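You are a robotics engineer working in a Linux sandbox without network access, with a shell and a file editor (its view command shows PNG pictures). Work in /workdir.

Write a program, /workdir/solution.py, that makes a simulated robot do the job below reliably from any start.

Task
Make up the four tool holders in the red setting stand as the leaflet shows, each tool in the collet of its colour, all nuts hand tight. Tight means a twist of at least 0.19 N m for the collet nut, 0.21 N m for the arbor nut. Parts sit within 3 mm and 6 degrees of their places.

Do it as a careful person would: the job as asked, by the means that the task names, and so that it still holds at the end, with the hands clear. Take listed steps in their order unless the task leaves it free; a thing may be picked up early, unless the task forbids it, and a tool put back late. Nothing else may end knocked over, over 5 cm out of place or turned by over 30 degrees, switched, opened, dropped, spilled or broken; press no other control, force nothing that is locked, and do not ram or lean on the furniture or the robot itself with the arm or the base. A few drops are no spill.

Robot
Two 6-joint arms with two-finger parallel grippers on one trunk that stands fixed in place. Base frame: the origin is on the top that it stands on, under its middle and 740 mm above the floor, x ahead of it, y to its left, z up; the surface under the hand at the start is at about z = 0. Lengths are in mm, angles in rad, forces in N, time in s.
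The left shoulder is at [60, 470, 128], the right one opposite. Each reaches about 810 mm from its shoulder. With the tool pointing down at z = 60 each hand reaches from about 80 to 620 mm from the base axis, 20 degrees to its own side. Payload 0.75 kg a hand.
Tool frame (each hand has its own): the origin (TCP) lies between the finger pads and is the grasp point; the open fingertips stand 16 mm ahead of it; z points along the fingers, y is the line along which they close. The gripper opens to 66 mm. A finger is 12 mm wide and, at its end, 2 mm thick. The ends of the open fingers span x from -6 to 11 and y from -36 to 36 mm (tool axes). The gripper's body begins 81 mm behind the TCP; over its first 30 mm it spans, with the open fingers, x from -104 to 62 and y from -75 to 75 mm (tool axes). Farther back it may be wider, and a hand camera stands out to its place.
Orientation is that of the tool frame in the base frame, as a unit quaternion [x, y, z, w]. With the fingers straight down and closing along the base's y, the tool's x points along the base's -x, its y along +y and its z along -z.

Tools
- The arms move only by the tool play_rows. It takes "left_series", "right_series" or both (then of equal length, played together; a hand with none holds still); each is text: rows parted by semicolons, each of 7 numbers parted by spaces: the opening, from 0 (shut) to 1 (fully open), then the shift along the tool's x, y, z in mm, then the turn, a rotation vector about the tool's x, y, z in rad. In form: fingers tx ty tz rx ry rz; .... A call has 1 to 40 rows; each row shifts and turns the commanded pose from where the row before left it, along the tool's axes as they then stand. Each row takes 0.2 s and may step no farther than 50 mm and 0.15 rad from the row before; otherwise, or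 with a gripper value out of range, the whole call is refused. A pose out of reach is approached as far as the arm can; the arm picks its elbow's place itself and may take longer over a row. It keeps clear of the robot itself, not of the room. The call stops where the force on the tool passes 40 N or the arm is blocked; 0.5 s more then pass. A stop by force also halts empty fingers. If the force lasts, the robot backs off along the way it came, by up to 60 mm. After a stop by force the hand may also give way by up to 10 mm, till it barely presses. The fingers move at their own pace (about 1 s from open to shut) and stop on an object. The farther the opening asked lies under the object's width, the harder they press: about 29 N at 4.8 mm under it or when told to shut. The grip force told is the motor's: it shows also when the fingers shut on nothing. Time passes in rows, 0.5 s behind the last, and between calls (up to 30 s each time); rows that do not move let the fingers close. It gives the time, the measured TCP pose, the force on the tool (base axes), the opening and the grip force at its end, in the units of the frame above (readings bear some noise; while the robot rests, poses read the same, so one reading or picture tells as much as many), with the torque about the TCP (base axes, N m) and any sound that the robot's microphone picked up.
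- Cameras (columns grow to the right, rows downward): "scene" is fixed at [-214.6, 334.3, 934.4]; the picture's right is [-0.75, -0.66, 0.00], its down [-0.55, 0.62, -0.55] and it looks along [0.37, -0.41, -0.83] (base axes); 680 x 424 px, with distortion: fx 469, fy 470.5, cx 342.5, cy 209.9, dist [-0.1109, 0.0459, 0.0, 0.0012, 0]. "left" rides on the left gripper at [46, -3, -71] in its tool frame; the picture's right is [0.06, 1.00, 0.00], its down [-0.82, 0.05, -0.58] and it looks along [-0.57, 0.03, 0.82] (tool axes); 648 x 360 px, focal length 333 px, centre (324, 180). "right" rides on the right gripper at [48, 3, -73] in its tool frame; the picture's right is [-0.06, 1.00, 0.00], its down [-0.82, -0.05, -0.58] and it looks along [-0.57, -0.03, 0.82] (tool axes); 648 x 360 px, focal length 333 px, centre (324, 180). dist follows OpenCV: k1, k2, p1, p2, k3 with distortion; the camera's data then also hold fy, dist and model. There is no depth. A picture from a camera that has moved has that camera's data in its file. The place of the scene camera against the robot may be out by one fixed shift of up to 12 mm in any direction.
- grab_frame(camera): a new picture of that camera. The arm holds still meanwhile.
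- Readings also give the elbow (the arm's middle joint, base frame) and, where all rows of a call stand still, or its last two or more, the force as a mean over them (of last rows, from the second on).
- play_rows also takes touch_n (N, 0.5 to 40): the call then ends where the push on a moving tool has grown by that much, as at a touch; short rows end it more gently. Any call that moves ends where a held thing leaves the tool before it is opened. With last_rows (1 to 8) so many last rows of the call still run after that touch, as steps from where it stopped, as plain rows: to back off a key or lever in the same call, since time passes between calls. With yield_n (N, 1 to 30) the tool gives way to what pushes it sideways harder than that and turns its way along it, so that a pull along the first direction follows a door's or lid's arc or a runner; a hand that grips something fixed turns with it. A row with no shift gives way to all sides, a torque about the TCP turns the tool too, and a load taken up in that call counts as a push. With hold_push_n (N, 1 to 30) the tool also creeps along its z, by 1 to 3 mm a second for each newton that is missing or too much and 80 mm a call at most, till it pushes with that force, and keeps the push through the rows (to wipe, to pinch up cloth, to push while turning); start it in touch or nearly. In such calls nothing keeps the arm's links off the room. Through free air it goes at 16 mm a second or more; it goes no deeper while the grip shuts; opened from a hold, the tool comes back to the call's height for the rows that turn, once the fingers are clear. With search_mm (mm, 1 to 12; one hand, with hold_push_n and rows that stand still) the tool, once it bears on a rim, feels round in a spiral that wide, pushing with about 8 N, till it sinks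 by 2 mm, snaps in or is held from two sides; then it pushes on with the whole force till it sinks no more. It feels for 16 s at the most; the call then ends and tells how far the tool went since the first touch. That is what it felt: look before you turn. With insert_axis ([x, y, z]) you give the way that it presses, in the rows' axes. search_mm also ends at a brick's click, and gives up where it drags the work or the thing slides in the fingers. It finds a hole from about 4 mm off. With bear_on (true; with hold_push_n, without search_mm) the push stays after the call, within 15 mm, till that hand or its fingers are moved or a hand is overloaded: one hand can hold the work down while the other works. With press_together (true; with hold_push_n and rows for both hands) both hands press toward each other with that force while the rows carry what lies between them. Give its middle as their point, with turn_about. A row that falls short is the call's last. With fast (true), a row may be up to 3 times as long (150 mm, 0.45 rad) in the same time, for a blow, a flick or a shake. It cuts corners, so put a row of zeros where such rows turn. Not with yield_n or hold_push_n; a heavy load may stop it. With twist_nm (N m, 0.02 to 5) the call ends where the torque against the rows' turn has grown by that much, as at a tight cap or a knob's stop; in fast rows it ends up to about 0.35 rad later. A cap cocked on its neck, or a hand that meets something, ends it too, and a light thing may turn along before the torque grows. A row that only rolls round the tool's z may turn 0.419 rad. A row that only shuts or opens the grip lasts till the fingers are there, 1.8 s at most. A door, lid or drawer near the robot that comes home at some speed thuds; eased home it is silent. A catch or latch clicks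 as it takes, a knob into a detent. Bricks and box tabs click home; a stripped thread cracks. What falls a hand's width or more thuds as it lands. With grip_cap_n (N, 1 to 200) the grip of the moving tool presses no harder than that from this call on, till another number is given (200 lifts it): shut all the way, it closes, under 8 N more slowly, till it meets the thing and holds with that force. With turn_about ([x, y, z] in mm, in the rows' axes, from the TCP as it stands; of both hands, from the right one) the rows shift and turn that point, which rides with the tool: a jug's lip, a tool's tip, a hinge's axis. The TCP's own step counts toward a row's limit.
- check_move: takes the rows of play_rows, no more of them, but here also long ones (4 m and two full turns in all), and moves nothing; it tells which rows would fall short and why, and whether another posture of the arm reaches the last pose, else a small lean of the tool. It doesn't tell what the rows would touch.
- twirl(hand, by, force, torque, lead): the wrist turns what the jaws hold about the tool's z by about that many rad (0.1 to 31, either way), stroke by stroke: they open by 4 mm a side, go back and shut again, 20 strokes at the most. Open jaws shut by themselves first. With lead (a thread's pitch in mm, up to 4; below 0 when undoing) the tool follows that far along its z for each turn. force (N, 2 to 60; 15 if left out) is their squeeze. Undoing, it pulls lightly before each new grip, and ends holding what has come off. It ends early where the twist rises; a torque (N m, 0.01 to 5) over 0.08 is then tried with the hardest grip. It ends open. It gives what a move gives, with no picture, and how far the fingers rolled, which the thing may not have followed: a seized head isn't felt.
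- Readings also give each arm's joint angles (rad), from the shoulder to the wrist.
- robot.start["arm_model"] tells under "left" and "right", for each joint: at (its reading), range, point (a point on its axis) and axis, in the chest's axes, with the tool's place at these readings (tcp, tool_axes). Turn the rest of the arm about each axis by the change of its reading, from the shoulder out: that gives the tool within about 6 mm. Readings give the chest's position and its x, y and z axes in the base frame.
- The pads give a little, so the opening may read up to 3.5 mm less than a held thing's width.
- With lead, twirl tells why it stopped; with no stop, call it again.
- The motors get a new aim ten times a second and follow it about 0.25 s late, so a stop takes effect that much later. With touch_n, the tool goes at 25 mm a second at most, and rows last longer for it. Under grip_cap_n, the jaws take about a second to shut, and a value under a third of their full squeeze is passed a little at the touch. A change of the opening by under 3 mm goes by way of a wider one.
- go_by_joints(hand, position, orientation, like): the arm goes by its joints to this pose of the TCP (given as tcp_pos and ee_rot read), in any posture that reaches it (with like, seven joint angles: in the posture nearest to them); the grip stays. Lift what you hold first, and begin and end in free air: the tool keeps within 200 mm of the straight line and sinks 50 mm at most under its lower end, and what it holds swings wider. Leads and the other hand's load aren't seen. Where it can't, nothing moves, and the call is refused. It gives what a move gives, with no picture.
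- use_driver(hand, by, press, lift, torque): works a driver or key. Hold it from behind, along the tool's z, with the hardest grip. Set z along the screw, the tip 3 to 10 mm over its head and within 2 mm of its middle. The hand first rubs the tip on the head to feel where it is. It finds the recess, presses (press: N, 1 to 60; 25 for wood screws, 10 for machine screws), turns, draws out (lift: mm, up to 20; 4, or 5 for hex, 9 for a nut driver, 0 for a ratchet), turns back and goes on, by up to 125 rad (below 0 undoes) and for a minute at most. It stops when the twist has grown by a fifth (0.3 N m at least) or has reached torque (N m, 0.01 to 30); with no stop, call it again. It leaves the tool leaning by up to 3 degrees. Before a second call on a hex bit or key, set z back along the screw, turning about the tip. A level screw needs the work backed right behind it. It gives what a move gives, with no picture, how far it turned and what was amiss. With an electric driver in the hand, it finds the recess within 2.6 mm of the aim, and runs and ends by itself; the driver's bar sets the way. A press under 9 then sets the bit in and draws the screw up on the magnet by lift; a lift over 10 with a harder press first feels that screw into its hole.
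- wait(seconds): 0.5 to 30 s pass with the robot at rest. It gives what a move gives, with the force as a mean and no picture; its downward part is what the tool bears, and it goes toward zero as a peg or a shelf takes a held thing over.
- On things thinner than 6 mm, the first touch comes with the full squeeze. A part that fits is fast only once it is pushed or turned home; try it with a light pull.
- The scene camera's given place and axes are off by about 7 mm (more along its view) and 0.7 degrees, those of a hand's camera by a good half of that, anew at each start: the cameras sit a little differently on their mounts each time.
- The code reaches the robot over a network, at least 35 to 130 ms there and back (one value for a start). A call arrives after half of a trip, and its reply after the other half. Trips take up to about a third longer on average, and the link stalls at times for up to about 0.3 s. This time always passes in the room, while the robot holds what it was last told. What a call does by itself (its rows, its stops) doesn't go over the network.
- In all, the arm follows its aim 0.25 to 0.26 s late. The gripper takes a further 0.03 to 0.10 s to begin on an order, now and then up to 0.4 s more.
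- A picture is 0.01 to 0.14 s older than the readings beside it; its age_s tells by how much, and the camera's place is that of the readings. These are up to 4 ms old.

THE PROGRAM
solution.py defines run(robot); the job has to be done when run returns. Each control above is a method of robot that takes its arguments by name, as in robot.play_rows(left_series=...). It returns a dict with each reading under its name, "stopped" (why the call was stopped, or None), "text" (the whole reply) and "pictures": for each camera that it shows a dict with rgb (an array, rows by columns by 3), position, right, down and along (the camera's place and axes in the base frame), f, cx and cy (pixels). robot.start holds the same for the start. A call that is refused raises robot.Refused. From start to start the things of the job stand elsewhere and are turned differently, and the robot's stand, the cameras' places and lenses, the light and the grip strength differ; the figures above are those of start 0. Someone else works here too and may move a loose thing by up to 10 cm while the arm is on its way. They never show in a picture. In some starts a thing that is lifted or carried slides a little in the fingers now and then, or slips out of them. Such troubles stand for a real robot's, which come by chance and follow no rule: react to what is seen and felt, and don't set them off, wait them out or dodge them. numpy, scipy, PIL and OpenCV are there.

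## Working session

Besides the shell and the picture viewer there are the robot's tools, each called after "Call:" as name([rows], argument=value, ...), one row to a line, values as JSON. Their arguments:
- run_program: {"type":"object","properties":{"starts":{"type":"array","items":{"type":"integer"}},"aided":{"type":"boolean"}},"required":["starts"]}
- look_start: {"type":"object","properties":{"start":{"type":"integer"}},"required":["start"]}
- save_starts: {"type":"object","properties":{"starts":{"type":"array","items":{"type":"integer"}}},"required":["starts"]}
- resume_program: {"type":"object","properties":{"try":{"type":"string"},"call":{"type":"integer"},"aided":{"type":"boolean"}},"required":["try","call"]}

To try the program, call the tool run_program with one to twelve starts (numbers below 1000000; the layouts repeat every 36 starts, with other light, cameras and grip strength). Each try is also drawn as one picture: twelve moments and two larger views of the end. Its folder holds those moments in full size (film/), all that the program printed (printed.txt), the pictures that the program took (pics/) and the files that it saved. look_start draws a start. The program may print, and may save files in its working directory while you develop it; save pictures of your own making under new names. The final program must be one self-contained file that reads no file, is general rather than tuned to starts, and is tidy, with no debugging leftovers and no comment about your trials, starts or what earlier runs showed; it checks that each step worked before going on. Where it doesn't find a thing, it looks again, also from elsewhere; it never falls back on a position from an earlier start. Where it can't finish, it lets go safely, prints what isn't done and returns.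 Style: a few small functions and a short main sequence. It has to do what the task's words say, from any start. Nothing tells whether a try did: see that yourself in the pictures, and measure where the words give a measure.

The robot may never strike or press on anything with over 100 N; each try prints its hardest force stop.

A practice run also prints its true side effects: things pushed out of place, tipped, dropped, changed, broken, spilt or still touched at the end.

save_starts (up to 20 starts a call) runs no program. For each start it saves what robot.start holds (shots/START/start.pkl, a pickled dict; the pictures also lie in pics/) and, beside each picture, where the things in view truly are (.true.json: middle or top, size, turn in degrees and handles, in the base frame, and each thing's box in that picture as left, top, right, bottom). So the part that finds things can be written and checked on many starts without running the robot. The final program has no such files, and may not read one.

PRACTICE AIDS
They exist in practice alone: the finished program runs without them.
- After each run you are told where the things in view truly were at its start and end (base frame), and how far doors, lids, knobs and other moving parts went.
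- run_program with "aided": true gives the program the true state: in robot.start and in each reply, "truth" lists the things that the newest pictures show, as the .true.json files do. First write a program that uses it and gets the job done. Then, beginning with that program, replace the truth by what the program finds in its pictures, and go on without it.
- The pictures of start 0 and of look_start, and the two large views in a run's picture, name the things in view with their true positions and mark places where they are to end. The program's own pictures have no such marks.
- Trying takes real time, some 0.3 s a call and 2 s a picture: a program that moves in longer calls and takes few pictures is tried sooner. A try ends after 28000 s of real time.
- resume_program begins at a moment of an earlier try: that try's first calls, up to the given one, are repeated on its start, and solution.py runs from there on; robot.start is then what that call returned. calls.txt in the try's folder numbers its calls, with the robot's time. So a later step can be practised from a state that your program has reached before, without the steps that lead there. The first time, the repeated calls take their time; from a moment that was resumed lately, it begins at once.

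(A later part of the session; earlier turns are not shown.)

```bash
cd /workdir && cat src/h_parts.py src/i_plan.py
```

```text
# ---------------------------------------------------------------- finding the parts

# Slopes at which short parts, cutters and holders are sought: as laid out, as fallen, and in any way.
LAID_OUT = [90], [90], [0]
FALLEN = [90, 0, -90], [90, 0, 14, -14], [0, 14, -14]
ANY_WAY = span(-90, 90, 30), span(-30, 90, 10), span(-90, 90, 15)
# Pixels within which edges are sought, step by step.
FAR_WINDOWS, NEAR_WINDOWS, FINE_WINDOWS = (5, 3.5, 2.5, 2), (10, 7, 5, 3, 2), (4, 3, 2, 2)
# Matches below which a part counts as absent, above which it counts as found, and above which there is no doubt.
ABSENT, FOUND, CERTAIN = 0.07, 0.2, 0.35


def rough_match(view, image, kind, points, axes):
    """How well a view's image of grain and mark fits parts with their marks at the points and with these axes."""
    toward = unit(view.eye - points)
    aspect = np.round(np.arccos(np.clip((toward * axes).sum(1), -1, 1)) / np.pi * (len(kind.signs) - 1)).astype(int)
    side = unit(np.cross(axes, toward))
    frames = (np.stack([np.cross(side, axes), side, axes], 1) @ view.pose[:3, :3]).astype(np.float32)
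    origins = ((points - view.eye) @ view.pose[:3, :3])[:, None].astype(np.float32)
    seen = np.concatenate([kind.edge_points[aspect], kind.face_points[aspect]], 1) @ frames + origins
    flat = seen[..., :2] / np.maximum(seen[..., 2:], 5)
    values = sample(image, flat * view.arm.lens.focal + view.arm.lens.centre.astype(np.float32))
    tangents = kind.tangents[aspect] @ frames
    count = tangents.shape[1]
    u, v = np.moveaxis(tangents[..., :2] - flat[:, :count] * tangents[..., 2:], -1, 0)
    edges = (((v * v - u * u) * values[:, :count, 0] - 2 * u * v * values[:, :count, 1]) / (u * u + v * v + 0.01)).mean(1)
    return edges + 0.4 * (values[:, count:, 2] * kind.signs[aspect]).sum(1)


def attitudes(kind, slopes):
    """Ways in which a part may rest: the axes for each slope (degrees), with the height of the mark over the support."""
    slopes = slopes[2 if kind.name in HOLDERS else 1 if kind.name in CUTTERS else 0]
    for slope in np.radians([slope for slope in slopes if slope >= 0 or kind.name not in EITHER_WAY_UP]):
        headings = circle(int(44.5 * np.cos(slope)) + 1)
        axes = np.c_[np.cos(slope) * np.cos(headings), np.cos(slope) * np.sin(headings), np.sin(slope) + 0 * headings]
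        sunk = SOCKET_DEPTH * (kind.name in CUTTERS and slope > 1.5)
        yield axes, np.max((kind.solid.start - [0, kind.mark_height]) @ [np.cos(slope), -np.sin(slope)]) - sunk


def view_worth(view, heights, points):
    """How good a view is for each point: near, from above and unhidden."""
    offset = view.eye - points
    worth = np.minimum(offset[:, Z] / length(offset), 0.85) ** 2 / np.maximum(length(offset), 150) * (offset[:, Z] > 0.4 * length(offset))
    worth *= view.shows(view.project(points[:, None] + 14 * grid([-1, 1], [-1, 1], [0]))).all(1)
    worth[worth > 0] *= ~heights.hides(view.eye, points[worth > 0] + 12 * UP)
    return worth


def likely_points(cell, views, marks, height, spreading, near):
    """Points at a height over the table or the board near which the views show a mark; near a point also over the stand."""
    points = []
    for support in (0, BOARD_TOP) if near is None else (0, POT.bottom, BOARD_TOP, POT.top):
        mark, weight = consensus(views, marks, height + support)
        likely = cv2.dilate(mark * (weight > 0.01), np.ones((2 * int(spreading / PLAN_CELL) + 1,) * 2)) > 0.3
        likely[1::2], likely[:, 1::2] = False, False
        level = plan_points(likely, height + support)
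        points.append(level[cell.on_board(level) == (support > 0)] if near is None else level[length((level - near)[:, :2]) < 50])
    return np.vstack(points)


def scored(views, images, kind, heights, points, axes):
    """For each point of a kind's mark a row: how well the best of the axes fits, the point and that axis."""
    points = points[(heights.top(points) < points[:, Z]) & (np.abs(points[:, :2] - TABLE_MIDDLE) < TABLE_REACH).all(1)]
    worth = np.array([view_worth(view, heights, points) for view in views])
    worth *= worth >= np.sort(worth, axis=0)[-min(4, len(views))]
    scores = np.zeros((len(points), len(axes)))
    for view, image, own in zip(views, images, worth / (worth.sum(0) + 1e-3)):
        shown = np.flatnonzero(own)
        for part in np.array_split(shown, len(shown) * len(axes) // 4000 + 1) if len(shown) else []:
            score = rough_match(view, image, kind, np.repeat(points[part], len(axes), 0), np.tile(axes, (len(part), 1)))
            scores[part] += own[part, None] * score.reshape(len(part), -1)
    return np.c_[scores.max(1), points, axes[scores.argmax(1)]]


def guesses(cell, views, kind, heights, slopes, near):
    """Yields poses that may be those of a kind's parts, the likeliest first."""
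    images, options = [np.dstack([view.grain, view.softened(view.mask(kind.mark))]) for view in views], []
    for axes, height in attitudes(kind, slopes):
        spreading = 0.7 * kind.solid.radius * (abs(axes[0, Z]) > 0.6)
        points = likely_points(cell, views, [image[..., 2] for image in images], height, spreading, near)
        options.append(scored(views, images, kind, heights, points, axes))
    for berth in cell.berths(kind.name):
        points = berth + grid(span(-6, 6, 2), span(-6, 6, 2), [kind.mark_height])
        options.append(scored(views, images, kind, heights, points, UP[None]))
    options = np.vstack(options)
    while np.any(options[:, 0] > 0.1):
        _, point, axis = np.split(options[options[:, 0].argmax()], [1, 4])
        yield pointing(point, axis) @ shift(-kind.mark_height * UP)
        options = options[(length(options[:, 1:4] - point) > 15) | (options[:, 4:] @ axis < 0.9)]


def colour_fit(views, thing, others):
    """How well the views show the thing's materials where they should be (0 to 1)."""
    fits, materials = [np.zeros(0)], [np.zeros(0)]
    for view in views:
        pixels = view.project(thing.skin()[::len(thing.solid.skin) // 700 + 1])
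        pixels = pixels[view.shows(pixels)]
        _, which, _, material = first_hits([thing] + others, view.eye, view.rays(pixels))
        telling = (which == 0) & (material > NAMES.index("steel"))
        if telling.any():
            fits.append(likeness(view.hsv(sample(view.rgb, pixels[telling][None]))[0], material[telling]))
            materials.append(material[telling])
    fits, materials = np.concatenate(fits), np.concatenate(materials)
    share = 85 if thing.name in CUTTERS else 45
    shown = [fits[materials == material] for material in np.unique(materials)]
    return min([np.percentile(own, share) for own in shown if len(own) >= 8], default=0.5)


def alignment(view, pixels, across):
    """How well the view's grain runs along edges that are expected at some pixels (up to 1)."""
    (u, v), grain = unit(across).T, sample(view.grain, pixels)
    return (u * u - v * v) * grain[..., 0] + 2 * u * v * grain[..., 1]


def nudged(views, thing, others):
    """A lying thing, shifted and turned a little so that its outline, not the gleams on it, will be fitted."""
    steps = grid(span(-9, 9, 1.5), span(-9, 9, 1.5), [0], span(-0.125, 0.125, 0.025))
    motions = shift(thing.centre + steps[:, :3]) @ spin(Z, steps[:, 3]) @ shift(-thing.centre)
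    votes = [np.zeros((len(motions), 1))]
    for view in views:
        points, across, _ = (found[::2] for found in visible_edges(view, [thing], others))
        votes += [alignment(view, view.project(carried(motions, points)), across)] if len(points) else []
    return thing.at(motions[np.argmax(np.hstack(votes).mean(1) - 0.003 * length(steps * [1, 1, 1, 50]))] @ thing.pose)


def moved_onto(views, thing, others, doubt, windows):
    middle = shift(thing.solid.middle * UP)
    return thing.at(fit_edges(views, [thing], others, thing.pose @ middle, doubt, windows)[0] @ inverse(middle))


def evidence(view, thing, others):
    """How well a view shows a thing's edges (0 to 1). Unless it is slim, each direction counts, so one long edge will not do."""
    points, across, materials = visible_edges(view, [thing], others)
    if len(points) < 10:
        return 0.01
    pixels, along = view.project(points), view.project(thing.centre + thing.axis) - view.project(thing.centre)
    off, sure = find_edges(view, pixels, across, materials, 2)
    votes = (sure * (np.abs(off) < 1.2) + alignment(view, pixels[None], across)[0]) / 2
    if thing.name in CUTTERS:
        return max(0.01, 0.7 * votes.mean())
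    direction = np.round((np.arctan2(*across.T) - np.arctan2(*along)) / (np.pi / 4)).astype(int) % 4
    counts = np.bincount(direction, minlength=4)
    return gmean(np.maximum(np.bincount(direction, votes, 4) / (counts + 2), 0) + 0.01, weights=np.clip(counts, [15, 0, 15, 0], 15))


def fitted(views, thing, others, doubt, windows):
    """The thing moved onto its edges, and how well it then matches the views (0 to 1). These may disagree a little."""
    if abs(thing.axis[Z]) < 0.95:
        thing, windows = nudged(views, thing, others), FINE_WINDOWS
    thing = moved_onto(views, thing, others, doubt, windows)
    each = [evidence(view, moved_onto([view], thing, others, doubt_of(0.03, 1.5), (4, 2)) if len(views) > 1 else thing, others) for view in views]
    return thing, gmean(each or [0.01]) * min(1.0, colour_fit(views, thing, others) / 0.7)


def resting_doubt(thing):
    """How far off a first guess at a resting thing may be."""
    if abs(thing.axis[Z]) > 0.995:
        return doubt_of(0.05 if thing.name in CUTTERS else 0.01, [4, 4, 1])
    return doubt_of([0.1, 0.1, 0.01], [3, 4, 4])


def best_views(views, heights, thing, count=3):
    worth = np.array([view_worth(view, heights, thing.centre[None])[0] for view in views])
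    return [views[k] for k in np.argsort(-worth)[:count] if worth[k] > 0]


def polished(views, thing, others):
    """The best fit of a thing, from starts that slope a little differently."""
    about = unit(np.cross(UP, thing.axis))
    starts = [thing.at(from_twist(np.r_[slope * about, thing.mark]) @ shift(-thing.mark) @ thing.pose) for slope in span(-0.24, 0.24, 0.12)]
    return max((fitted(views, start, others, resting_doubt(start), FAR_WINDOWS) for start in starts), key=lambda entry: entry[1])


def candidates(cell, views, kind, slopes, near=None):
    """What may be parts of a kind in the views, apart from the known things: pairs of thing and match."""
    heights, taken, found = cell.heights(), cell.around(), []
    for pose in guesses(cell, views, kind, heights, slopes, near):
        thing = Thing(kind.name, kind.solid, pose)
        if not overlap(thing, taken):
            own = best_views(views, heights, thing)
            thing, match = fitted(own, thing, taken, resting_doubt(thing), FAR_WINDOWS)
            found.append((thing, match * (0.75 if near is not None and len(own) < len(views) else 1)))
            taken += [thing] if match > CERTAIN and near is None else []
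        if len(found) > (9 if kind.name in HOLDERS or near is not None else kind.count + 2):
            break
    found.sort(key=lambda entry: -entry[1])
    if near is not None:
        found += [polished(views, thing, taken) for thing, match in found[:3] if ABSENT < match < CERTAIN]
    return sorted(found, key=lambda entry: -entry[1])


def recognise(cell, views, names, slopes, near=None):
    """Adds the missing parts of these kinds that the views show to the known things."""
    found = [entry for name in names if cell.missing(name) for entry in candidates(cell, views, KINDS[name], slopes, near)]
    for thing, match in sorted(found, key=lambda entry: -entry[1]):
        if match > FOUND + 0.03 * min(cell.tries_at(thing), 3) and cell.missing(thing.name) and not overlap(thing, cell.around()):
            cell.things.append(thing)
            dbg("found", thing.name, "%.2f" % match, thing.centre, thing.axis)


def survey(cell, views):
    """Looks over the table and notes the fixtures and the parts on it."""
    heights = cell.heights()
    worth = (heights.top(TABLE_POINTS) < TABLE_POINTS[:, Z]).astype(float)
    for view in views:
        view.update()
        worth[well_seen(view.arm, (view.reading + view.arm.offsets)[None], TABLE_POINTS)[0] & ~heights.hides(view.eye, TABLE_POINTS)] *= 0.15
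    for arm in cell.arms[::-1]:
        views += sweep(cell, arm, TABLE_POINTS, worth, 14)
    note_fixtures(cell, views)
    recognise(cell, views, KINDS, LAID_OUT)


def note_fixtures(cell, views):
    leaflet, cell.board, rack = find_leaflet(views), find_board(views), find_rack(views)
    if leaflet is None or cell.board is None:
        raise Trouble("the leaflet or the board is not to be seen")
    cell.slabs = [leaflet, slab(cell.board, -BOARD_SIZE / 2, BOARD_SIZE / 2, BOARD_TOP), slab(cell.stand, (-54, -180), (39, 180), POT.bottom)]
    cell.sockets = [Thing("socket", socket(6), cell.board @ shift(point)) for point in TOOL_HOLES]
    if rack is not None:
        cell.slabs.append(slab(rack, (-81, -81), (81, 81), RACK_POT.bottom))
        cell.rack_pots = [Thing("rack", RACK_POT, rack @ shift(point * RACK_PITCH)) for point in grid([-0.5, 0.5], [-0.5, 0.5], [0])]
    cell.surveyed = True


def forget_gone(cell, views):
    """Forgets the loose parts that near views should show but do not. Cutters show too faintly for that."""
    for thing in cell.loose(set(KINDS) - set(CUTTERS)):
        near = [view for view in views if length(view.eye - thing.centre) < 330]
        near = best_views(near, cell.heights([thing]), thing) if near else []
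        if near and fitted(near, thing, cell.around([thing]), resting_doubt(thing), NEAR_WINDOWS)[1] < ABSENT:
            dbg("gone", thing.name, thing.centre)
            cell.forget(thing, thing.centre)


def follow_up(cell, views, name, least, tried):
    """Takes a closer look at what resembles a missing part in the views, unless it was tried before."""
    forget_gone(cell, views[-3:])
    for thing, match in candidates(cell, views, KINDS[name], FALLEN)[:4]:
        if cell.missing(name) and match >= least and all(length((thing.mark - point)[:2]) > 30 for point in tried):
            dbg("follow up", name, "%.2f" % match, thing.mark)
            tried.append(thing.mark)
            with suppress(Trouble):
                close = [look_at(cell, cell.arms, thing, 0.8)]
                close.append(look_at(cell, cell.arms, thing, 1.0, close))
                forget_gone(cell, close)
                recognise(cell, close, HOLDERS if name in HOLDERS else [name], ANY_WAY, thing.mark)


def search(cell, name, earlier):
    """Seeks the missing parts of a kind: by earlier views, around the place where one was last, then all over the table."""
    tried, last = [], cell.last_seen.get(name, place(cell.stand if name in HOLDERS + COLLETS else cell.board))
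    if earlier:
        follow_up(cell, earlier, name, ABSENT, tried)
    for radius in (130, 280, 1500):
        points, views = TABLE_POINTS[length((TABLE_POINTS - last)[:, :2]) < radius], []
        worth = (cell.heights().top(points) < points[:, Z] + 30).astype(float)
< truncated lines 258-259 >
....08 * len(points) ** 0.7, 400) if cell.missing(name) else ():
                views.append(view)
                follow_up(cell, [view], name, 2 * ABSENT, tried)
                if not cell.missing(name):
                    return
        if views and cell.missing(name):
            follow_up(cell, views, name, ABSENT / 2, tried)


def seek_missing(cell, needed=None, earlier=()):
    """Searches once for each kind of part that is missing, and up to three times for the one that is needed now."""
    for name in list(KINDS) * 2:
        while cell.missing(name) and cell.searches[name] < (3 if name == needed and not cell.loose([name]) else 1):
            cell.searches[name] += 1
            dbg("SEARCH", name)
            search(cell, name, earlier)


# ---------------------------------------------------------------- planning a move

class Grip:
    """A way to hold a part: at a height of its axis, with the tool tilted from that axis and drawn back by some depth."""

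    def __init__(self, height, width, tilt, depth, cost, about=Y):
        self.height, self.width, self.tilt, self.cost = height, width, tilt, cost
        self.in_hand = shift([1.2, 0, depth]) @ spin(about, np.pi + tilt) @ shift(-height * UP)


def grips(height, width, tilts, depths=(0,), cost=0.0):
    """Grips with the tool tilted either way; those with the camera beneath the hand see less and cost more."""
    return [Grip(height, width, np.radians(side * tilt), depth, cost + min(tilt, 90) / 30 + depth / 4 + 3 * (30 < side * tilt < 90))
            for tilt in tilts for side in ((1, -1) if tilt else (1,)) for depth in depths]


def end_grips(width, depths):
    """Grips from end to end, for a short part on its side."""
    return [Grip(width / 2, width, tilt, depth, 6, about=X) for tilt in (-np.pi / 2, np.pi / 2) for depth in depths]


SLIGHT, STEEP, ACROSS = (0, 12, 24), (40, 50, 60, 70, 80, 90), (60, 75, 90, 105, 120, 135)
SLANT, OVER = (35, 45, 55), (125, 135, 145)   # these set a fallen part upright, a quarter turn at a time
HOLDER_GRIPS = (grips(10, 45, STEEP, (0, 8)) + grips(10, 45, (105, 120, 135), (0, 8))
                + grips(-16, 28, ACROSS, (0, 8), 9) + grips(-34, 23, ACROSS, (0, 8), 14))
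COLLET_GRIPS = (grips(31, 25, SLIGHT + (36, 48)) + grips(26, 25, (45, 60, 75, 90), (8,), 2)
                + grips(26, 25, (35, 45), (11,), 3) + grips(16, 23, (105,) + OVER, (11,), 4) + end_grips(34, (10,)))


def cutter_grips(height, width):
    """Grips on a standing cutter, and those with the very fingertips for one that lies."""
    return (grips(height, width, SLIGHT + (36, 48, 60)) + grips(62, width, (75, 90), (17.5 - width / 2,))
            + grips(62, width, (60, 105), (20 - width / 2,), 2))


def ring_grips(height, width, thickness, side_height, side_depth):
    """Grips on a ring that lies flat, and those for one on its side."""
    return (grips(height, width, SLIGHT) + grips(side_height, width, SLANT, (side_depth,), 4)
            + grips(side_height - 3, width, (75, 100), (8,), 4) + end_grips(thickness, (0.45 * width,)))


GRIPS = {
    "chuck": grips(44, 32, SLIGHT) + HOLDER_GRIPS + grips(36, 32, ACROSS, (0, 8), 4),
    "arbor": grips(31.5, 35, SLIGHT, (11,), -2.5) + HOLDER_GRIPS + grips(48, 16, ACROSS, (0, 8), 8),
    **dict.fromkeys(COLLETS, COLLET_GRIPS),
    "drill": cutter_grips(74, 8), "reamer": cutter_grips(76, 10), "end mill": cutter_grips(68, 12),
    "collet nut": ring_grips(20, 42, 22, 14, 8) + grips(8, 42, OVER, (8,), 4),
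    "spacer": ring_grips(19, 30, 16, 11, 10), "brush": ring_grips(19, 55, 14, 10, 11),
    "washer": ring_grips(18.5, 36, 9, 7.5, 14), "arbor nut": ring_grips(20, 30, 14, 10, 11),
}


class Place:
    """A pose at which a part is taken or let go, with what it goes into or onto there and the room around."""

    def __init__(self, cell, thing, pose, least_rise):
        there = thing.at(pose)
        self.pose, self.name, self.foot = pose, thing.name, there.foot
        self.column = cell.column(place(pose), [thing]) if pose[Z, Z] > 0.95 else []
        self.mouth = max([other.top() - there.underside() for other in self.column], default=0.0)
        self.rise = max(least_rise, self.mouth + 12 + KEY_HEIGHT * (thing.name in HOLDERS))
        self.heights = cell.heights([thing, *self.column], floor=1 + cell.support(there.centre))


class Stance:
    """How an arm stands to take or give a part: the tool there and above, the opening, and a cost for the risk."""

    def __init__(self, arm, grip, tool, hover, opening, cost):
        self.arm, self.grip, self.tool, self.hover, self.opening, self.cost = arm, grip, tool, hover, opening, cost

    def move_by(self, motion):
        self.tool, self.hover = motion @ self.tool, motion @ self.hover

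    def raised(self, height):
        """The tool on its way down from above, when it is still so high."""
        share = min(1.0, height / (self.hover[Z, 3] - self.tool[Z, 3]))
        return self.tool @ from_twist(share * to_twist(inverse(self.tool) @ self.hover))


def hovers(arm, tools, where, margin):
    """Tool poses above the given ones and their joints. Where the arm's reach ends, they lean a little about the part's foot."""
    poses = shift(where.rise * UP) @ tools
    joints = arm.solve(poses, margin)
    across = np.cross(unit((where.foot - place(arm.base)) * [1, 1, 0]), UP)
    for lean in (0.1, 0.2) if where.name not in CUTTERS else ():
        short = np.isnan(joints[:, 0])
        poses[short] = from_twist(np.r_[lean * across, where.foot + where.rise * UP]) @ shift(-where.foot) @ tools[short]
        joints[short] = arm.solve(poses[short], margin)
    return poses, joints


def awkwardness(arm, joints):
    """A cost for postures near earlier mishaps or near the arm's own foot."""
    joints = np.nan_to_num(joints)
    return arm.shunned(joints) + np.interp(foot_gap(arm, joints), [-6, 2, 8, 20], [99, 8, 2, 0])


def body_risk(arm, heights, joints):
    return np.interp(heights.clearance(body_points(arm, joints)), [0, 2.5, 5, 10, 15, 25], [99, 9, 4, 1.5, 0.5, 0])


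def finger_risk(heights, tools, opening):
    return np.interp(heights.clearance(carried(tools, finger_points(opening))), [-2.5, 0, 2.5, 5, 10], [99, 7, 3, 1, 0])


def stance(arm, grip, where, in_hand=None, prefer=lambda joints: 0.1 * np.abs(joints[:, 5])):
    """The best way round a part's axis to hold it at a place, or None."""
    tools = where.pose @ spin(Z, circle(48)) @ inverse(grip.in_hand if in_hand is None else in_hand)
    margin = 0.1 if in_hand is None else 0.03
    joints = arm.solve(tools, margin)
    reached = ~np.isnan(joints[:, 0]) & (np.abs(tools[:, Z, Y]) < 0.45) & (tools[:, Z, Z] < 0.1)
    if not reached.any():
        return None
    tools, joints = tools[reached], joints[reached]
    above, above_joints = hovers(arm, tools, where, 0.7 * margin)
    cost = grip.cost + 6 * np.abs(tools[:, Z, Y]) + 0.3 * np.abs(joints[:, 3]) + prefer(joints) + 10 * length(above[:, :3, Z] - tools[:, :3, Z])
    cost += WEIGHTS.get(where.name, 0.5) * np.maximum(length((place(tools) - place(arm.base))[:, :2]) - 540, 0) / 90
    cost += awkwardness(arm, joints) + awkwardness(arm, above_joints) + body_risk(arm, where.heights, joints)
    cost += np.where(np.abs(above_joints - joints).max(1) < 0.8, 0, 99)
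    openings = np.minimum(grip.width + np.array([16, 7]), OPEN)
    costs = cost + [finger_risk(where.heights, tools, opening) for opening in openings] + [[0], [1.5]]
    wide, best = np.unravel_index(costs.argmin(), costs.shape)
    return Stance(arm, grip, tools[best], above[best], openings[wide], costs.min()) if costs.min() < 99 else None


def stances(where, ways):
    """The stances at a place for ways of holding, these being pairs of arm and grip."""
    return {way: found for way in ways if (found := stance(*way, where))}


def cheapest(first, second):
    """The cost and the way of holding that serve two places best."""
    return min([(first[way].cost + second[way].cost, way) for way in first if way in second], key=lambda entry: entry[0], default=(np.inf, None))


def table_spots(cell, thing, count):
    """Roomy spots on the table that lie well apart, those between the arms first."""
    spots = grid(span(120, 420, 10), span(-560, 560, 10), [0])
    heights = cell.heights([thing])
    room = cv2.distanceTransform((heights.layers[..., 0] < 1).astype(np.uint8), cv2.DIST_L2, 3)[heights.cells(spots)] * heights.CELL
    needed = 70 if thing.name in HOLDERS + CUTTERS else thing.solid.radius + 22
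    farthest = np.max([length(spots - place(arm.base)) for arm in cell.arms], axis=0)
    worth, chosen = np.where(room > 0.7 * needed, 6 * np.minimum(room, needed + 10) - farthest, -np.inf), []
    while len(chosen) < count and np.isfinite(worth.max()):
        chosen.append(spots[worth.argmax()])
        worth[length(spots - chosen[-1]) < needed] = -np.inf
    return chosen


def resting_poses(cell, thing):
    """Poses in which a part can wait for another grip or for the other arm."""
    spots = table_spots(cell, thing, 5)
    if thing.name in CUTTERS:
        holes = [other for other in cell.things if other.fitted and other.name in COLLETS] + cell.sockets
        poses = [hole.pose for hole in holes
                 if hole.solid.start[0, 0] > thing.solid.radius and not any(part.name in CUTTERS for part in cell.column(hole.centre))]
    elif thing.name in HOLDERS:
        poses = [pot.pose @ shift(LET_GO[thing.name] * UP) for pot in cell.pots if cell.column(pot.centre) == [pot]]
    else:
        poses = list(map(shift, spots))
    if thing.name in HOLDERS or thing.pose is not None and thing.axis[Z] < 0.7:
        for spot in spots[:4]:
            poses += list(shift(spot + thing.solid.radius * UP) @ spin(Z, circle(8)) @ spin(Y, np.pi / 2) @ shift(-thing.solid.middle * UP))
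    return poses


def stopovers(cell, thing, ways):
    """Yields the places at which a part can wait, each with the stances there."""
    for pose in resting_poses(cell, thing):
        rest = Place(cell, thing, pose, 45)
        if rest.column or rest.heights.clearance(thing.at(pose).skin()[None] + 2 * UP)[0] >= 10:
            yield rest, stances(rest, [way for way in ways if fit_for_pot(thing, way[1]) or not rest.column])


def likeliest(cell, *found):
    """Of the stances at some places, the ways of holding that are easiest for each arm."""
    return list(dict.fromkeys(way for there in found for arm in cell.arms
                              for way in sorted([way for way in there if way[0] is arm], key=lambda way: there[way].cost)[:6]))


def plan_move(cell, thing, pot):
    """The next move of a part toward its pot: the cost of the whole way, the stance to take it, and where it goes."""
    ways = ways_to_hold(cell, thing)
    goal = Place(cell, thing, pot.pose @ shift(LET_GO[thing.name] * UP), 25)
    takes = stances(Place(cell, thing, thing.pose, 55), ways)
    gives = stances(goal, [way for way in ways if fit_for_pot(thing, way[1])])
    stages = [(goal, gives, 0.0)]   # each with the cost from there on
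    if takes and cheapest(takes, gives)[0] > 12:
        rests = list(stopovers(cell, thing, likeliest(cell, takes, gives) if thing.name in HOLDERS else ways))
        for _ in range(2):
            stages[1:] = [(rest, there, 3 + min(cheapest(there, later)[0] + cost for _, later, cost in stages)) for rest, there in rests]
    plans = []
    for where, there, onward in stages:
        cost, way = cheapest(takes, there)
        plans.append((cost + min(onward, cell.chance.uniform(70, 90) - 20 * where.pose[Z, Z]), takes.get(way), where))
    return min(plans, key=lambda plan: plan[0])


def pushing_tools(thing, way):
    """Poses of the hand, leaning in many ways, with the fingertips just behind the middle or the rear end of a thing."""
    skin, side = thing.skin() - thing.centre, np.cross(UP, way)
    rear = -np.sign(way @ thing.axis) * (thing.solid.top - thing.solid.middle) * (side @ thing.axis)
    backs = np.array([(skin @ way)[np.abs(skin @ side - aside) < 8].min() * way + aside * side for aside in (0, rear)])
    end, gap, bearing, lean, roll = grid([0, 1], [6, 14], circle(8), [0.1, 0.4, 0.7, 1.0], circle(12)).T
    tips = thing.centre + backs[end.astype(int)] - gap[:, None] * way + 0.4 * skin[:, Z].min() * UP
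    return shift(tips) @ spin(Z, bearing) @ spin(Y, np.pi - lean) @ spin(Z, roll) @ shift(-16 * UP)


def shoves(cell, thing):
    """Yields ways to push a part to where it is easier to take: the cost, the stance behind it, and the push."""
    support, distance, offset = cell.support(thing.centre), 40 + thing.solid.bound / 1.5, thing.centre[:2] - TABLE_MIDDLE
    before, after = (cell.heights(without, floor=support + 1) for without in ([], [thing]))
    fixtures, fork = cell.heights(cell.loose(KINDS), floor=support + 1), min(thing.solid.radius, 12)
    for way in spin(Z, circle(16) + cell.chance.uniform(0, 0.4))[:, :3, X]:
        room = fixtures.clearance(carried(shift(span(15, distance, 10)[:, None] * way + (2 + thing.solid.radius / 5) * UP), thing.skin()[::10]))
        outward = np.any(np.abs(offset + distance * way[:2]) > np.maximum(TABLE_REACH - [50, 90], np.abs(offset) + 1))
        if outward or room.min() < 0:
            continue
        tools, push = pushing_tools(thing, way), shift(distance * way)
        for arm in cell.arms:
            start, end, above = (arm.solve(motion @ tools, 0.05) for motion in (np.eye(4), push, shift(55 * UP)))
            reached = (np.abs(np.c_[end - start, above - start]) < 0.8).all(1)
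            if reached.any():
                poses, start, end, above = tools[reached], start[reached], end[reached], above[reached]
                cost = sum(awkwardness(arm, joints) + body_risk(arm, before, joints) for joints in (start, end, above))
                cost += finger_risk(before, poses, fork)
                cost += sum(finger_risk(after, shift(part * distance * way) @ poses, fork) for part in (0.3, 0.6, 1))
                cost += 3 * (1 + poses[:, Z, Z]) + 0.3 * np.abs(start[:, 3]) + 8 * np.abs(poses[:, :3, Y] @ way)
                if cost.min() < 35:
                    takes = stances(Place(cell, thing, push @ thing.pose, 55), ways_to_hold(cell, thing))
                    then = min([take.cost for take in takes.values()], default=60 - length(place(push @ thing.pose) - place(arm.base)) / 10)
                    tool = poses[cost.argmin()]
                    yield (cost.min() + then - 4 * abs(way @ thing.axis) - room[-1] / 4,
                           Stance(arm, None, tool, shift(55 * UP) @ tool, fork, cost.min()), push)


def ways_to_hold(cell, thing):
    return [(arm, grip) for arm in cell.arms for grip in GRIPS[thing.name]]


def fit_for_pot(thing, grip):
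    """Whether a grip leaves free the end of the part that goes in first."""
    most_tilt = 0 if thing.name in NUTS else 1 if thing.name in EITHER_WAY_UP else np.pi
    return grip.height > 0 and abs(grip.tilt) <= most_tilt
```

```bash
cd /workdir && cat src/f_cell.py src/g_find.py
```

```text
# ---------------------------------------------------------------- the work cell

PARKED = np.array([0.0, -0.55, 1.45, 0.0, 1.75, 0.0])
TRUNK = disc(0, 0, 55, 900)


class Cell:
    """What is known of the table: the fixtures, the parts and the room that is not known to be free."""

    def __init__(self, robot):
        self.arms = [Arm(robot, "left"), Arm(robot, "right")]
        self.stations = {arm: view_stations(arm) for arm in self.arms}
        self.stand, self.board, self.sightings = None, None, []
        self.pots = [Thing("pot", POT, None) for _ in range(4)]
        self.rack_pots, self.sockets, self.slabs, self.things = [], [], [], []
        self.surveyed, self.last_seen, self.searches = False, {}, dict.fromkeys(KINDS, 0)
        self.vain_tries = []
        self.chance = np.random.default_rng(0)

    def set_stand(self, pose):
        self.stand = pose
        for number, pot in enumerate(self.pots):
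            pot.pose = None if pose is None else pose @ shift([0, (1.5 - number) * POT_PITCH, 0])

    def around(self, without=()):
        """All solids whose place is known."""
        solids = self.pots + self.rack_pots + self.sockets + self.things
        return [thing for thing in solids if thing.pose is not None and thing not in without]

    def column(self, point, without=()):
        """The upright solids that stand over or under a point."""
        return [thing for thing in self.around(without) if thing.axis[Z] > 0.95 and length((place(thing.pose) - point)[:2]) < 12]

    def berths(self, name):
        """Places at which a part may stand in or on something. A holder may also hang between two pots of the rack."""
        berths = [place(pot.pose) + (SEATED[name] + KEY_HEIGHT * (name in HOLDERS)) * UP for pot in self.pots]
        if name in HOLDERS:
            berths += [place(a.pose + b.pose) / 2 + RACK_POT.top * UP for a, b in combinations_with_replacement(self.rack_pots, 2)]
        return berths + [place(hole.pose) for hole in self.sockets if name in CUTTERS]

    def loose(self, names):
        return [thing for thing in self.things if thing.name in names and not thing.fitted and thing.pose is not None]

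    def missing(self, name):
        return KINDS[name].count - sum(thing.name == name for thing in self.things)

    def on_board(self, points):
        if self.board is None:
            return np.zeros(len(points), bool)
        return (np.abs(carried(inverse(self.board), points)[:, :2]) < BOARD_SIZE / 2).all(1)

    def support(self, point):
        return BOARD_TOP * self.on_board(point[None])[0]

    def forget(self, thing, point):
        """Notes that a part is no longer where it was, but likely near a point."""
        self.things.remove(thing)
        self.last_seen[thing.name], self.searches[thing.name] = point, 0

    def tries_at(self, thing):
        """How often it was tried in vain to take a part from where this one is."""
        return sum(length(point - thing.centre) < 25 for point in self.vain_tries)

    def unseen(self):
        """Points on top of the room that something unknown may take up."""
        points = grid(span(-100, 800, 4), span(-800, 800, 4), [170])
        if self.surveyed:
            points[:, Z] = max([40] + [kind.solid.top + 10 for kind in KINDS.values() if self.missing(kind.name)])
        else:
            points[points[:, X] > 450, Z] = 290
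        return points

    def heights(self, without=(), cautious=False, floor=-np.inf):
        shoulders = [disc(*place(arm.base)[:2], radius, height) for arm in self.arms for radius, height in ((105, 90), (88, 170))]
        points = [TRUNK, *shoulders, *self.slabs] + ([self.unseen()] if cautious else [])
        return shared_heights(np.vstack(points + [thing.skin() for thing in self.around(without)]).tobytes(), floor)

    def parked(self, arm):
        return np.abs(arm.joints - PARKED)[:3].max() < 0.25

    def park(self, arm):
        if not self.parked(arm):
            travel(arm, self.heights(cautious=True), np.r_[PARKED[:5], np.clip(arm.joints[5], -1.5, 1.5)])

    def move(self, arm, joints, pace=1.0):
        """Takes an arm to the joints, once the other one is parked."""
        self.park(self.arms[arm is self.arms[0]])
        travel(arm, self.heights(cautious=True), joints, pace)

    def look_from(self, arm, joints):
        self.move(arm, joints)
        return arm.look()


def view_stations(arm):
    """A spread of joints at which the arm's camera looks down on the table."""
    rng = np.random.default_rng(1)
    count = 30000
    eye = rng.uniform([0, -150, 240], [560, 750, 480], (count, 3)) * [1, arm.sign, 1]
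    along = unit(np.c_[rng.normal(0, 0.5, (count, 2)), -np.ones(count)])
    joints = arm.solve(pointing(eye, along) @ spin(Z, rng.uniform(-np.pi, np.pi, count)) @ inverse(arm.mount))
    return joints[(np.abs(joints[:, 3]) < 1.3) & (np.abs(joints[:, 0]) < 1.7)][:2500]


def coverage(arm, joints, points, border=25):
    """For each of the joints, which points the camera would show, and from how far."""
    seen = carried(inverse(arm.tool_at(joints) @ arm.mount), points)
    free = cv2.erode(arm.lens.between_fingers(arm.mount, arm.gap).astype(np.uint8), np.ones((border, border), np.uint8))
    return lookup(free, arm.lens.project(seen)) > 0, length(seen)


def free_stations(cell, arm):
    stations = cell.stations[arm]
    return stations[arm_clearance(arm, cell.heights(cautious=True), stations, OPEN) >= 25]


def effort(arm, joints):
    """Rough time that the arm needs to get to the joints."""
    return (np.abs(joints - arm.joints) * [2, 1.5, 1.5, 1.4, 1.4, 1.4]).max(-1)


def viewpoints(cell, arm, thing, elevation):
    """Joints from which an arm's camera shows a thing well, near to some elevation, and the cost of each."""
    reach, rise, bearing, roll = grid([130, 170, 230], np.radians([30, 45, 60, 80]), circle(16), circle(8)).T
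    toward = -np.c_[np.cos(rise) * np.cos(bearing), np.cos(rise) * np.sin(bearing), np.sin(rise)]
    cameras = pointing(thing.centre - (reach + thing.solid.bound)[:, None] * toward, toward) @ spin(Z, roll) @ spin(X, -0.3)
    joints = arm.solve(cameras @ inverse(arm.mount), 0.05)
    cost = reach / 40 + 4 * np.abs(rise - elevation) + 3 * np.abs(toward @ thing.axis) * (abs(thing.axis[Z]) < 0.7) + np.abs(joints[:, 3])
    reached = np.isfinite(cost)
    joints, cost, points = joints[reached], cost[reached], thing.skin()[::len(thing.solid.skin) // 40]
    if len(joints):
        heights = cell.heights([thing, *cell.column(place(thing.pose))])
        hidden = np.array([heights.hides(eye, points + 3 * UP) for eye in place(cameras[reached])])
        cost += 12 * np.mean(hidden | ~coverage(arm, joints, points)[0], axis=1) + arm.shunned(joints)
        cost += np.where(arm_clearance(arm, cell.heights(cautious=True), joints, OPEN) < 25, np.inf, 0)
    return joints[np.isfinite(cost)], cost[np.isfinite(cost)]


def look_at(cell, arms, thing, elevation, earlier=()):
    """A good view of a thing by the best placed of some arms, from another side than the earlier views."""
    options = []
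    for arm in arms:
        joints, cost = viewpoints(cell, arm, thing, elevation)
        bearings = unit(place(arm.tool_at(joints) @ arm.mount) - thing.centre)
        cost += 1.5 * length(joints - arm.joints) + sum(20 * np.maximum(bearings @ unit(view.eye - thing.centre) - 0.6, 0) for view in earlier)
        options += [(cost.min(), arm, joints[cost.argmin()])] if len(cost) else []
    if not options:
        raise Trouble("no camera can get to the %s" % thing.name)
    _, arm, joints = min(options, key=lambda option: option[0])
    arm.opening = OPEN
    return cell.look_from(arm, joints)


# ---------------------------------------------------------------- calibration on the stand

def guess_stand(view):
    """The pose of the stand that best explains the red in a view, and how well it does (0 to 1)."""
    red = view.mask("red")
    solid = np.minimum.reduce([cv2.blur(view.plan(red * view.free, height), (19, 19)) for height in (35, 55, 80)])
    options = grid(span(150, 450, 4), span(-350, 350, 4), np.radians(span(-24, 24, 3)))
    pots = options[:, None, :2] + POT_PITCH * np.arange(-1.5, 2)[:, None] * np.c_[-np.sin(options[:, 2]), np.cos(options[:, 2])][:, None]
    values = solid[plan_cells(pots)]
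    score = (values.mean(1) + values.min(1)) / 2
    x, y, yaw = options[score.argmax()]
    return shift([x, y, 0]) @ spin(Z, yaw), score.max()


def aligned_to_red(view, stand, pots, most=70):
    """The stand's pose, swung about the camera till its outline covers the red in the picture."""
    expected = np.zeros((HEIGHT + 2 * most, WIDTH + 2 * most), np.float32)
    for pot in pots:
        cv2.fillConvexPoly(expected, cv2.convexHull((view.project(pot.skin()[::7]) + most).astype(np.int32)), 1)
    match = cv2.matchTemplate(expected, (2 * view.mask("red") - 1) * view.free, cv2.TM_CCORR)
    down, right = (most - np.array(np.unravel_index(match.argmax(), match.shape))) / view.arm.lens.focal
    return view.pose @ spin(Y, right) @ spin(X, -down) @ inverse(view.pose) @ stand


def sight_stand(cell, view, guess):
    """Measures the stand from the camera and, if that worked, corrects the calibration with it."""
    pots = [pot.at(guess @ inverse(cell.stand) @ pot.pose) for pot in cell.pots]
    start = aligned_to_red(view, guess, pots)
    pots = [pot.at(start @ inverse(guess) @ pot.pose) for pot in pots]
    pose, information, share = fit_edges([view], pots, [], start, doubt_of(0.08, 25), (14, 9, 6, 4, 2.5, 2))
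    if share < 0.45:
        return False
    cell.sightings.append((view.arm, view.reading, inverse(view.pose) @ pose, np.linalg.inv(information + 1e-4 * np.eye(6))))
    adjust_calibration(cell)
    return True


def adjust_calibration(cell):
    """Fits both arms' errors and the stand's place to all sightings."""
    usual = np.tile(np.r_[[0.035] * 6, [0.007] * 3, [6.0] * 3, [1.0] * 3], 2)
    groups = []
    for arm in cell.arms:
        own = [sighting[1:] for sighting in cell.sightings if sighting[0] is arm]
        if own:
            readings, seen, doubts = map(np.array, zip(*own))
            ahead = arm.tool_at(readings + arm.offsets) @ arm.mount @ seen
            nudges = [to_twist(inverse(ahead) @ arm.tool_at(readings + arm.offsets + nudge) @ arm.mount @ seen) for nudge in 0.0007 * np.eye(6)]
            doubts = doubts + np.einsum("kni,knj->nij", nudges, nudges) + doubt_of(0.0005, 0.15)
            groups.append((arm, readings, inverse(seen), np.linalg.inv(np.linalg.cholesky(doubts))))

    def misfit(values):
        for number, arm in enumerate(cell.arms):
            arm.set_errors(values[15 * number:15 * number + 15])
        cell.set_stand(shift([*values[30:32], 0]) @ spin(Z, values[32]))
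        misses = [values[:30] / usual]
        for arm, readings, unseen, whiten in groups:
            twists = to_twist(unseen @ inverse(arm.tool_at(readings + arm.offsets) @ arm.mount) @ cell.stand)
            miss = np.einsum("nij,nj->ni", whiten, twists)
            misses.append((miss / (1 + (miss ** 2).sum(1, keepdims=True) / 50) ** 0.35).ravel())
        return np.concatenate(misses)

    start = np.r_[cell.arms[0].errors, cell.arms[1].errors, place(cell.stand)[:2], np.arctan2(cell.stand[1, 0], cell.stand[0, 0])]
    misfit(least_squares(misfit, start, x_scale=np.r_[usual, 20, 20, 0.05], max_nfev=40, ftol=1e-5).x)


def first_sight(cell, arm):
    """Finds the stand with an arm that is not calibrated yet."""
    stations, guess, known = free_stations(cell, arm), cell.stand, cell.stand
    for _ in range(10):
        if guess is None:
            wanted = grid([230, 300, 370], span(-330, 330, 30), [50])
        else:
            wanted = carried(guess, grid([-50, 50], span(-180, 180, 30), [15, 85]))
        shown, distance = coverage(arm, stations, wanted)
        steep = place(arm.tool_at(stations) @ arm.mount)[:, 2:] / distance
        best = np.argmax((shown * steep).mean(1) - distance.mean(1) / 1000 - effort(arm, stations) / 100)
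        view = cell.look_from(arm, stations[best])
        stations = stations[length(stations - stations[best]) > 0.6]
        arm.lens.balance([view])
        guess, score = guess_stand(view)
        cell.set_stand(guess if known is None else known)
        if score > 0.45 and sight_stand(cell, view, guess):
            return view
        cell.set_stand(known)
        guess = guess if score > 0.3 and known is None else known
    raise Trouble("the %s camera does not find the stand" % arm.side)


def calibrate(cell, arm, count=10):
    """Looks at the stand from postures that differ as much as possible. Returns the views."""
    views = [first_sight(cell, arm)]
    stations, tried = free_stations(cell, arm), [arm.joints]
    while len(views) < count:
        if len(tried) > 2 * count:
            raise Trouble("the %s arm cannot be calibrated" % arm.side)
        shown, distance = coverage(arm, stations, np.vstack([pot.skin()[::300] for pot in cell.pots]))
        novelty = np.min([length((stations - joints) * [2, 1.5, 1.5, 1, 1.2, 0.5]) for joints in tried], axis=0)
        worth = np.minimum(novelty, 0.5 * len(views) + 0.3) * np.minimum(shown.mean(1), 0.8) ** 2 / distance.mean(1)
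        tried.append(stations[np.argmax(worth / (1 + effort(arm, stations) / 15))])
        with suppress(Trouble):
            view = cell.look_from(arm, tried[-1])
            if sight_stand(cell, view, cell.stand):
                views.append(view)
    arm.lens.balance(views)
    return views


# ---------------------------------------------------------------- survey

TABLE_MIDDLE, TABLE_REACH = np.array([340, -40]), np.array([380, 780])
TABLE_POINTS = grid(span(0, 700, 35), span(-780, 660, 35), [20])


def well_seen(arm, joints, points, farthest=520):
    """For each of the joints, which points the camera shows from near enough and from above."""
    shown, distance = coverage(arm, joints, points, 41)
    height = place(arm.tool_at(joints) @ arm.mount)[:, 2:] - points[:, Z]
    return shown & (distance < farthest) & (height > 0.62 * distance)


def sweep(cell, arm, points, worth, least, farthest=520):
    """Yields views of the points, the most rewarding first, while any promises more than the least worth."""
    arm.opening, stations = OPEN, cell.chance.permutation(free_stations(cell, arm))[:700]
    seen = well_seen(arm, stations, points, farthest)
    while True:
        heights, gains = cell.heights(), seen @ worth / (1 + effort(arm, stations) / 12)
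        best = np.argsort(-gains)[:25]
        clear = [seen[k] & ~heights.hides(place(arm.tool_at(stations[k]) @ arm.mount), points) for k in best]
        choice = np.argmax([gains[k] * (c @ worth) / (seen[k] @ worth + 1e-9) for k, c in zip(best, clear)])
        if clear[choice] @ worth < least:
            return
        worth[clear[choice]] *= 0.15
        seen[best[choice]] = False
        with suppress(Trouble):
            yield cell.look_from(arm, stations[best[choice]])


# ---------------------------------------------------------------- finding the fixtures

BOARD_TOP = 24.0
BOARD_SIZE = np.array([260.0, 244.0])
TOOL_HOLES = np.array([[108.0, y, BOARD_TOP - SOCKET_DEPTH] for y in (-72, 0, 72)])
LEAFLET_LEAN, LEAFLET_WIDTH, LEAFLET_HEIGHT = np.radians(30), 420.0, 268.0


def slab(pose, low, high, top):
    return carried(pose, grid(span(low[X], high[X], 3), span(low[Y], high[Y], 3), [top]))


def printed_points(views):
    """Places of the small features that several views share beyond the stand."""
    sift, features, points = cv2.SIFT_create(600), [], [np.zeros((0, 3))]
    for view in views:
        beyond = view.on_level(np.dstack(np.indices((HEIGHT, WIDTH))[::-1]), 0)[..., X] > 420
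        keys, looks = sift.detectAndCompute(cv2.cvtColor(view.rgb, cv2.COLOR_RGB2GRAY), (beyond & view.free).astype(np.uint8))
        if len(keys) < 20:
            continue
        rays, looks = view.rays(np.array([key.pt for key in keys])), unit(looks)
        for eye, other_rays, other_looks in features:
            alike = looks @ other_looks.T
            match = alike.argmax(1)
            mutual = (alike.argmax(0)[match] == np.arange(len(match))) & (alike.max(1) > 0.85)
            own, other = rays[mutual], other_rays[match[mutual]]
            normal = np.cross(own, other)
            reach = (np.cross(eye - view.eye, other) * normal).sum(1) / (length(normal) ** 2 + 1e-12)
            meet = (np.abs(unit(normal) @ (eye - view.eye)) < 2) & (length(normal) > 0.15) & (reach > 50)
            points.append((view.eye + reach[:, None] * own)[meet])
        features.append((view.eye, rays, looks))
    return np.vstack(points)


def find_leaflet(views):
    """Points on top of the leaflet and its prop, or None."""
    points = printed_points(views)
    points = points[(np.abs(points - [580, 0, 145]) < [220, 650, 130]).all(1)]
    on_sheet, best = points[:0], None
    for yaw in np.radians(span(-30, 30, 0.5)):
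        turned = carried(spin(Z, -yaw), points)
        foot = turned[:, X] - np.tan(LEAFLET_LEAN) * turned[:, Z]
        line = np.convolve(np.bincount(np.clip(foot, 0, 999).astype(int), minlength=9), np.ones(5), "same").argmax()
        if np.sum(np.abs(foot - line) < 3) > len(on_sheet):
            on_sheet, best = turned[np.abs(foot - line) < 3], spin(Z, yaw) @ shift([line, 0, 0])
    if len(on_sheet) < 40:
        return None
    across = np.sort(on_sheet[:, Y])
    first = np.argmax(np.searchsorted(across, across + LEAFLET_WIDTH - 20) - np.arange(len(across)))
    across = across[(across >= across[first]) & (across < across[first] + LEAFLET_WIDTH - 20)]
    cover = grid(span(-4, 230, 3), span(across[-2] - LEAFLET_WIDTH + 5, across[1] + LEAFLET_WIDTH - 5, 3), [0])
    cover[:, Z] = np.clip((cover[:, X] + 4) / np.tan(LEAFLET_LEAN), 6, LEAFLET_HEIGHT)
    return carried(best, cover)


def consensus(views, images, height):
    """The mean of the views' images on a level, steep and near views counting most, and the weight behind it."""
    rows, columns = np.ogrid[:PLAN_SHAPE[0], :PLAN_SHAPE[1]]
    total, weights = 0, 1e-6
    for view, image in zip(views, images):
        below, drop = (view.eye[:2] - PLAN_CORNER) / PLAN_CELL, (view.eye[Z] - height) / PLAN_CELL
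        weight = (drop ** 2 / ((rows - below[X]) ** 2 + (columns - below[Y]) ** 2 + drop ** 2)).astype(np.float32) ** 3
        total = total + view.plan(image * view.free, height) * weight
        weights = weights + view.plan(view.free, height) * weight
    return (total / weights).astype(np.float32), weights


def find_board(views):
    """The pose of the wooden board, or None."""
    wood, weight = consensus(views, (view.mask("wood") for view in views), BOARD_TOP)
    gain = ((wood - 0.35) * (weight > 0.02)).astype(np.float32)
    best, best_score = None, 0.2 * BOARD_SIZE.prod() / PLAN_CELL ** 2
    for yaw in np.radians(span(-44, 44, 1)):
        outline = carried(spin(Z, yaw), np.array([[-1, -1, 0], [1, -1, 0], [1, 1, 0], [-1, 1, 0]]) * np.r_[BOARD_SIZE / 2, 0])
        shape = cv2.fillConvexPoly(np.zeros((181, 181), np.float32), np.round(outline[:, [Y, X]] / PLAN_CELL + 90).astype(np.int32), 1)
        score = cv2.filter2D(gain, -1, shape, borderType=cv2.BORDER_CONSTANT) * BOARD_SIZE.prod() / PLAN_CELL ** 2 / shape.sum()
        if score.max() > best_score:
            best, best_score = shift(plan_points(score == score.max(), 0)[0]) @ spin(Z, yaw), score.max()
    return best


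def find_rack(views):
    """The pose of the rack of white pots, or None."""
    bright, weight = consensus(views, (np.minimum(view.hsv(view.rgb)[..., 2], 1.15) * view.mask("white") for view in views), RACK_POT.top)
    radius = np.hypot(*np.ogrid[-20:21, -20:21]) * PLAN_CELL
    bands = [((radius > low) & (radius < high)).astype(np.float32) for low, high in ((10, 15), (19, 25), (29, 35))]
    inner, rim, outer = (cv2.filter2D(bright, -1, band / band.sum()) for band in bands)
    rims = (rim - np.maximum(inner, outer)) * (weight > 0.05)
    places = plan_points((rims > 0.1) & (rims == cv2.dilate(rims, np.ones((3, 3)))), 0)
    corners = grid([0, RACK_PITCH], [0, RACK_PITCH], [0])
    poses = (shift(places)[:, None] @ spin(Z, circle(240))).reshape(-1, 4, 4)
    scores = np.sort(rims[plan_cells(carried(poses, corners))], 1)[:, 1:].mean(1)
    return poses[scores.argmax()] @ shift([RACK_PITCH / 2, RACK_PITCH / 2, 0]) if np.any(scores > 0.12) else None
```

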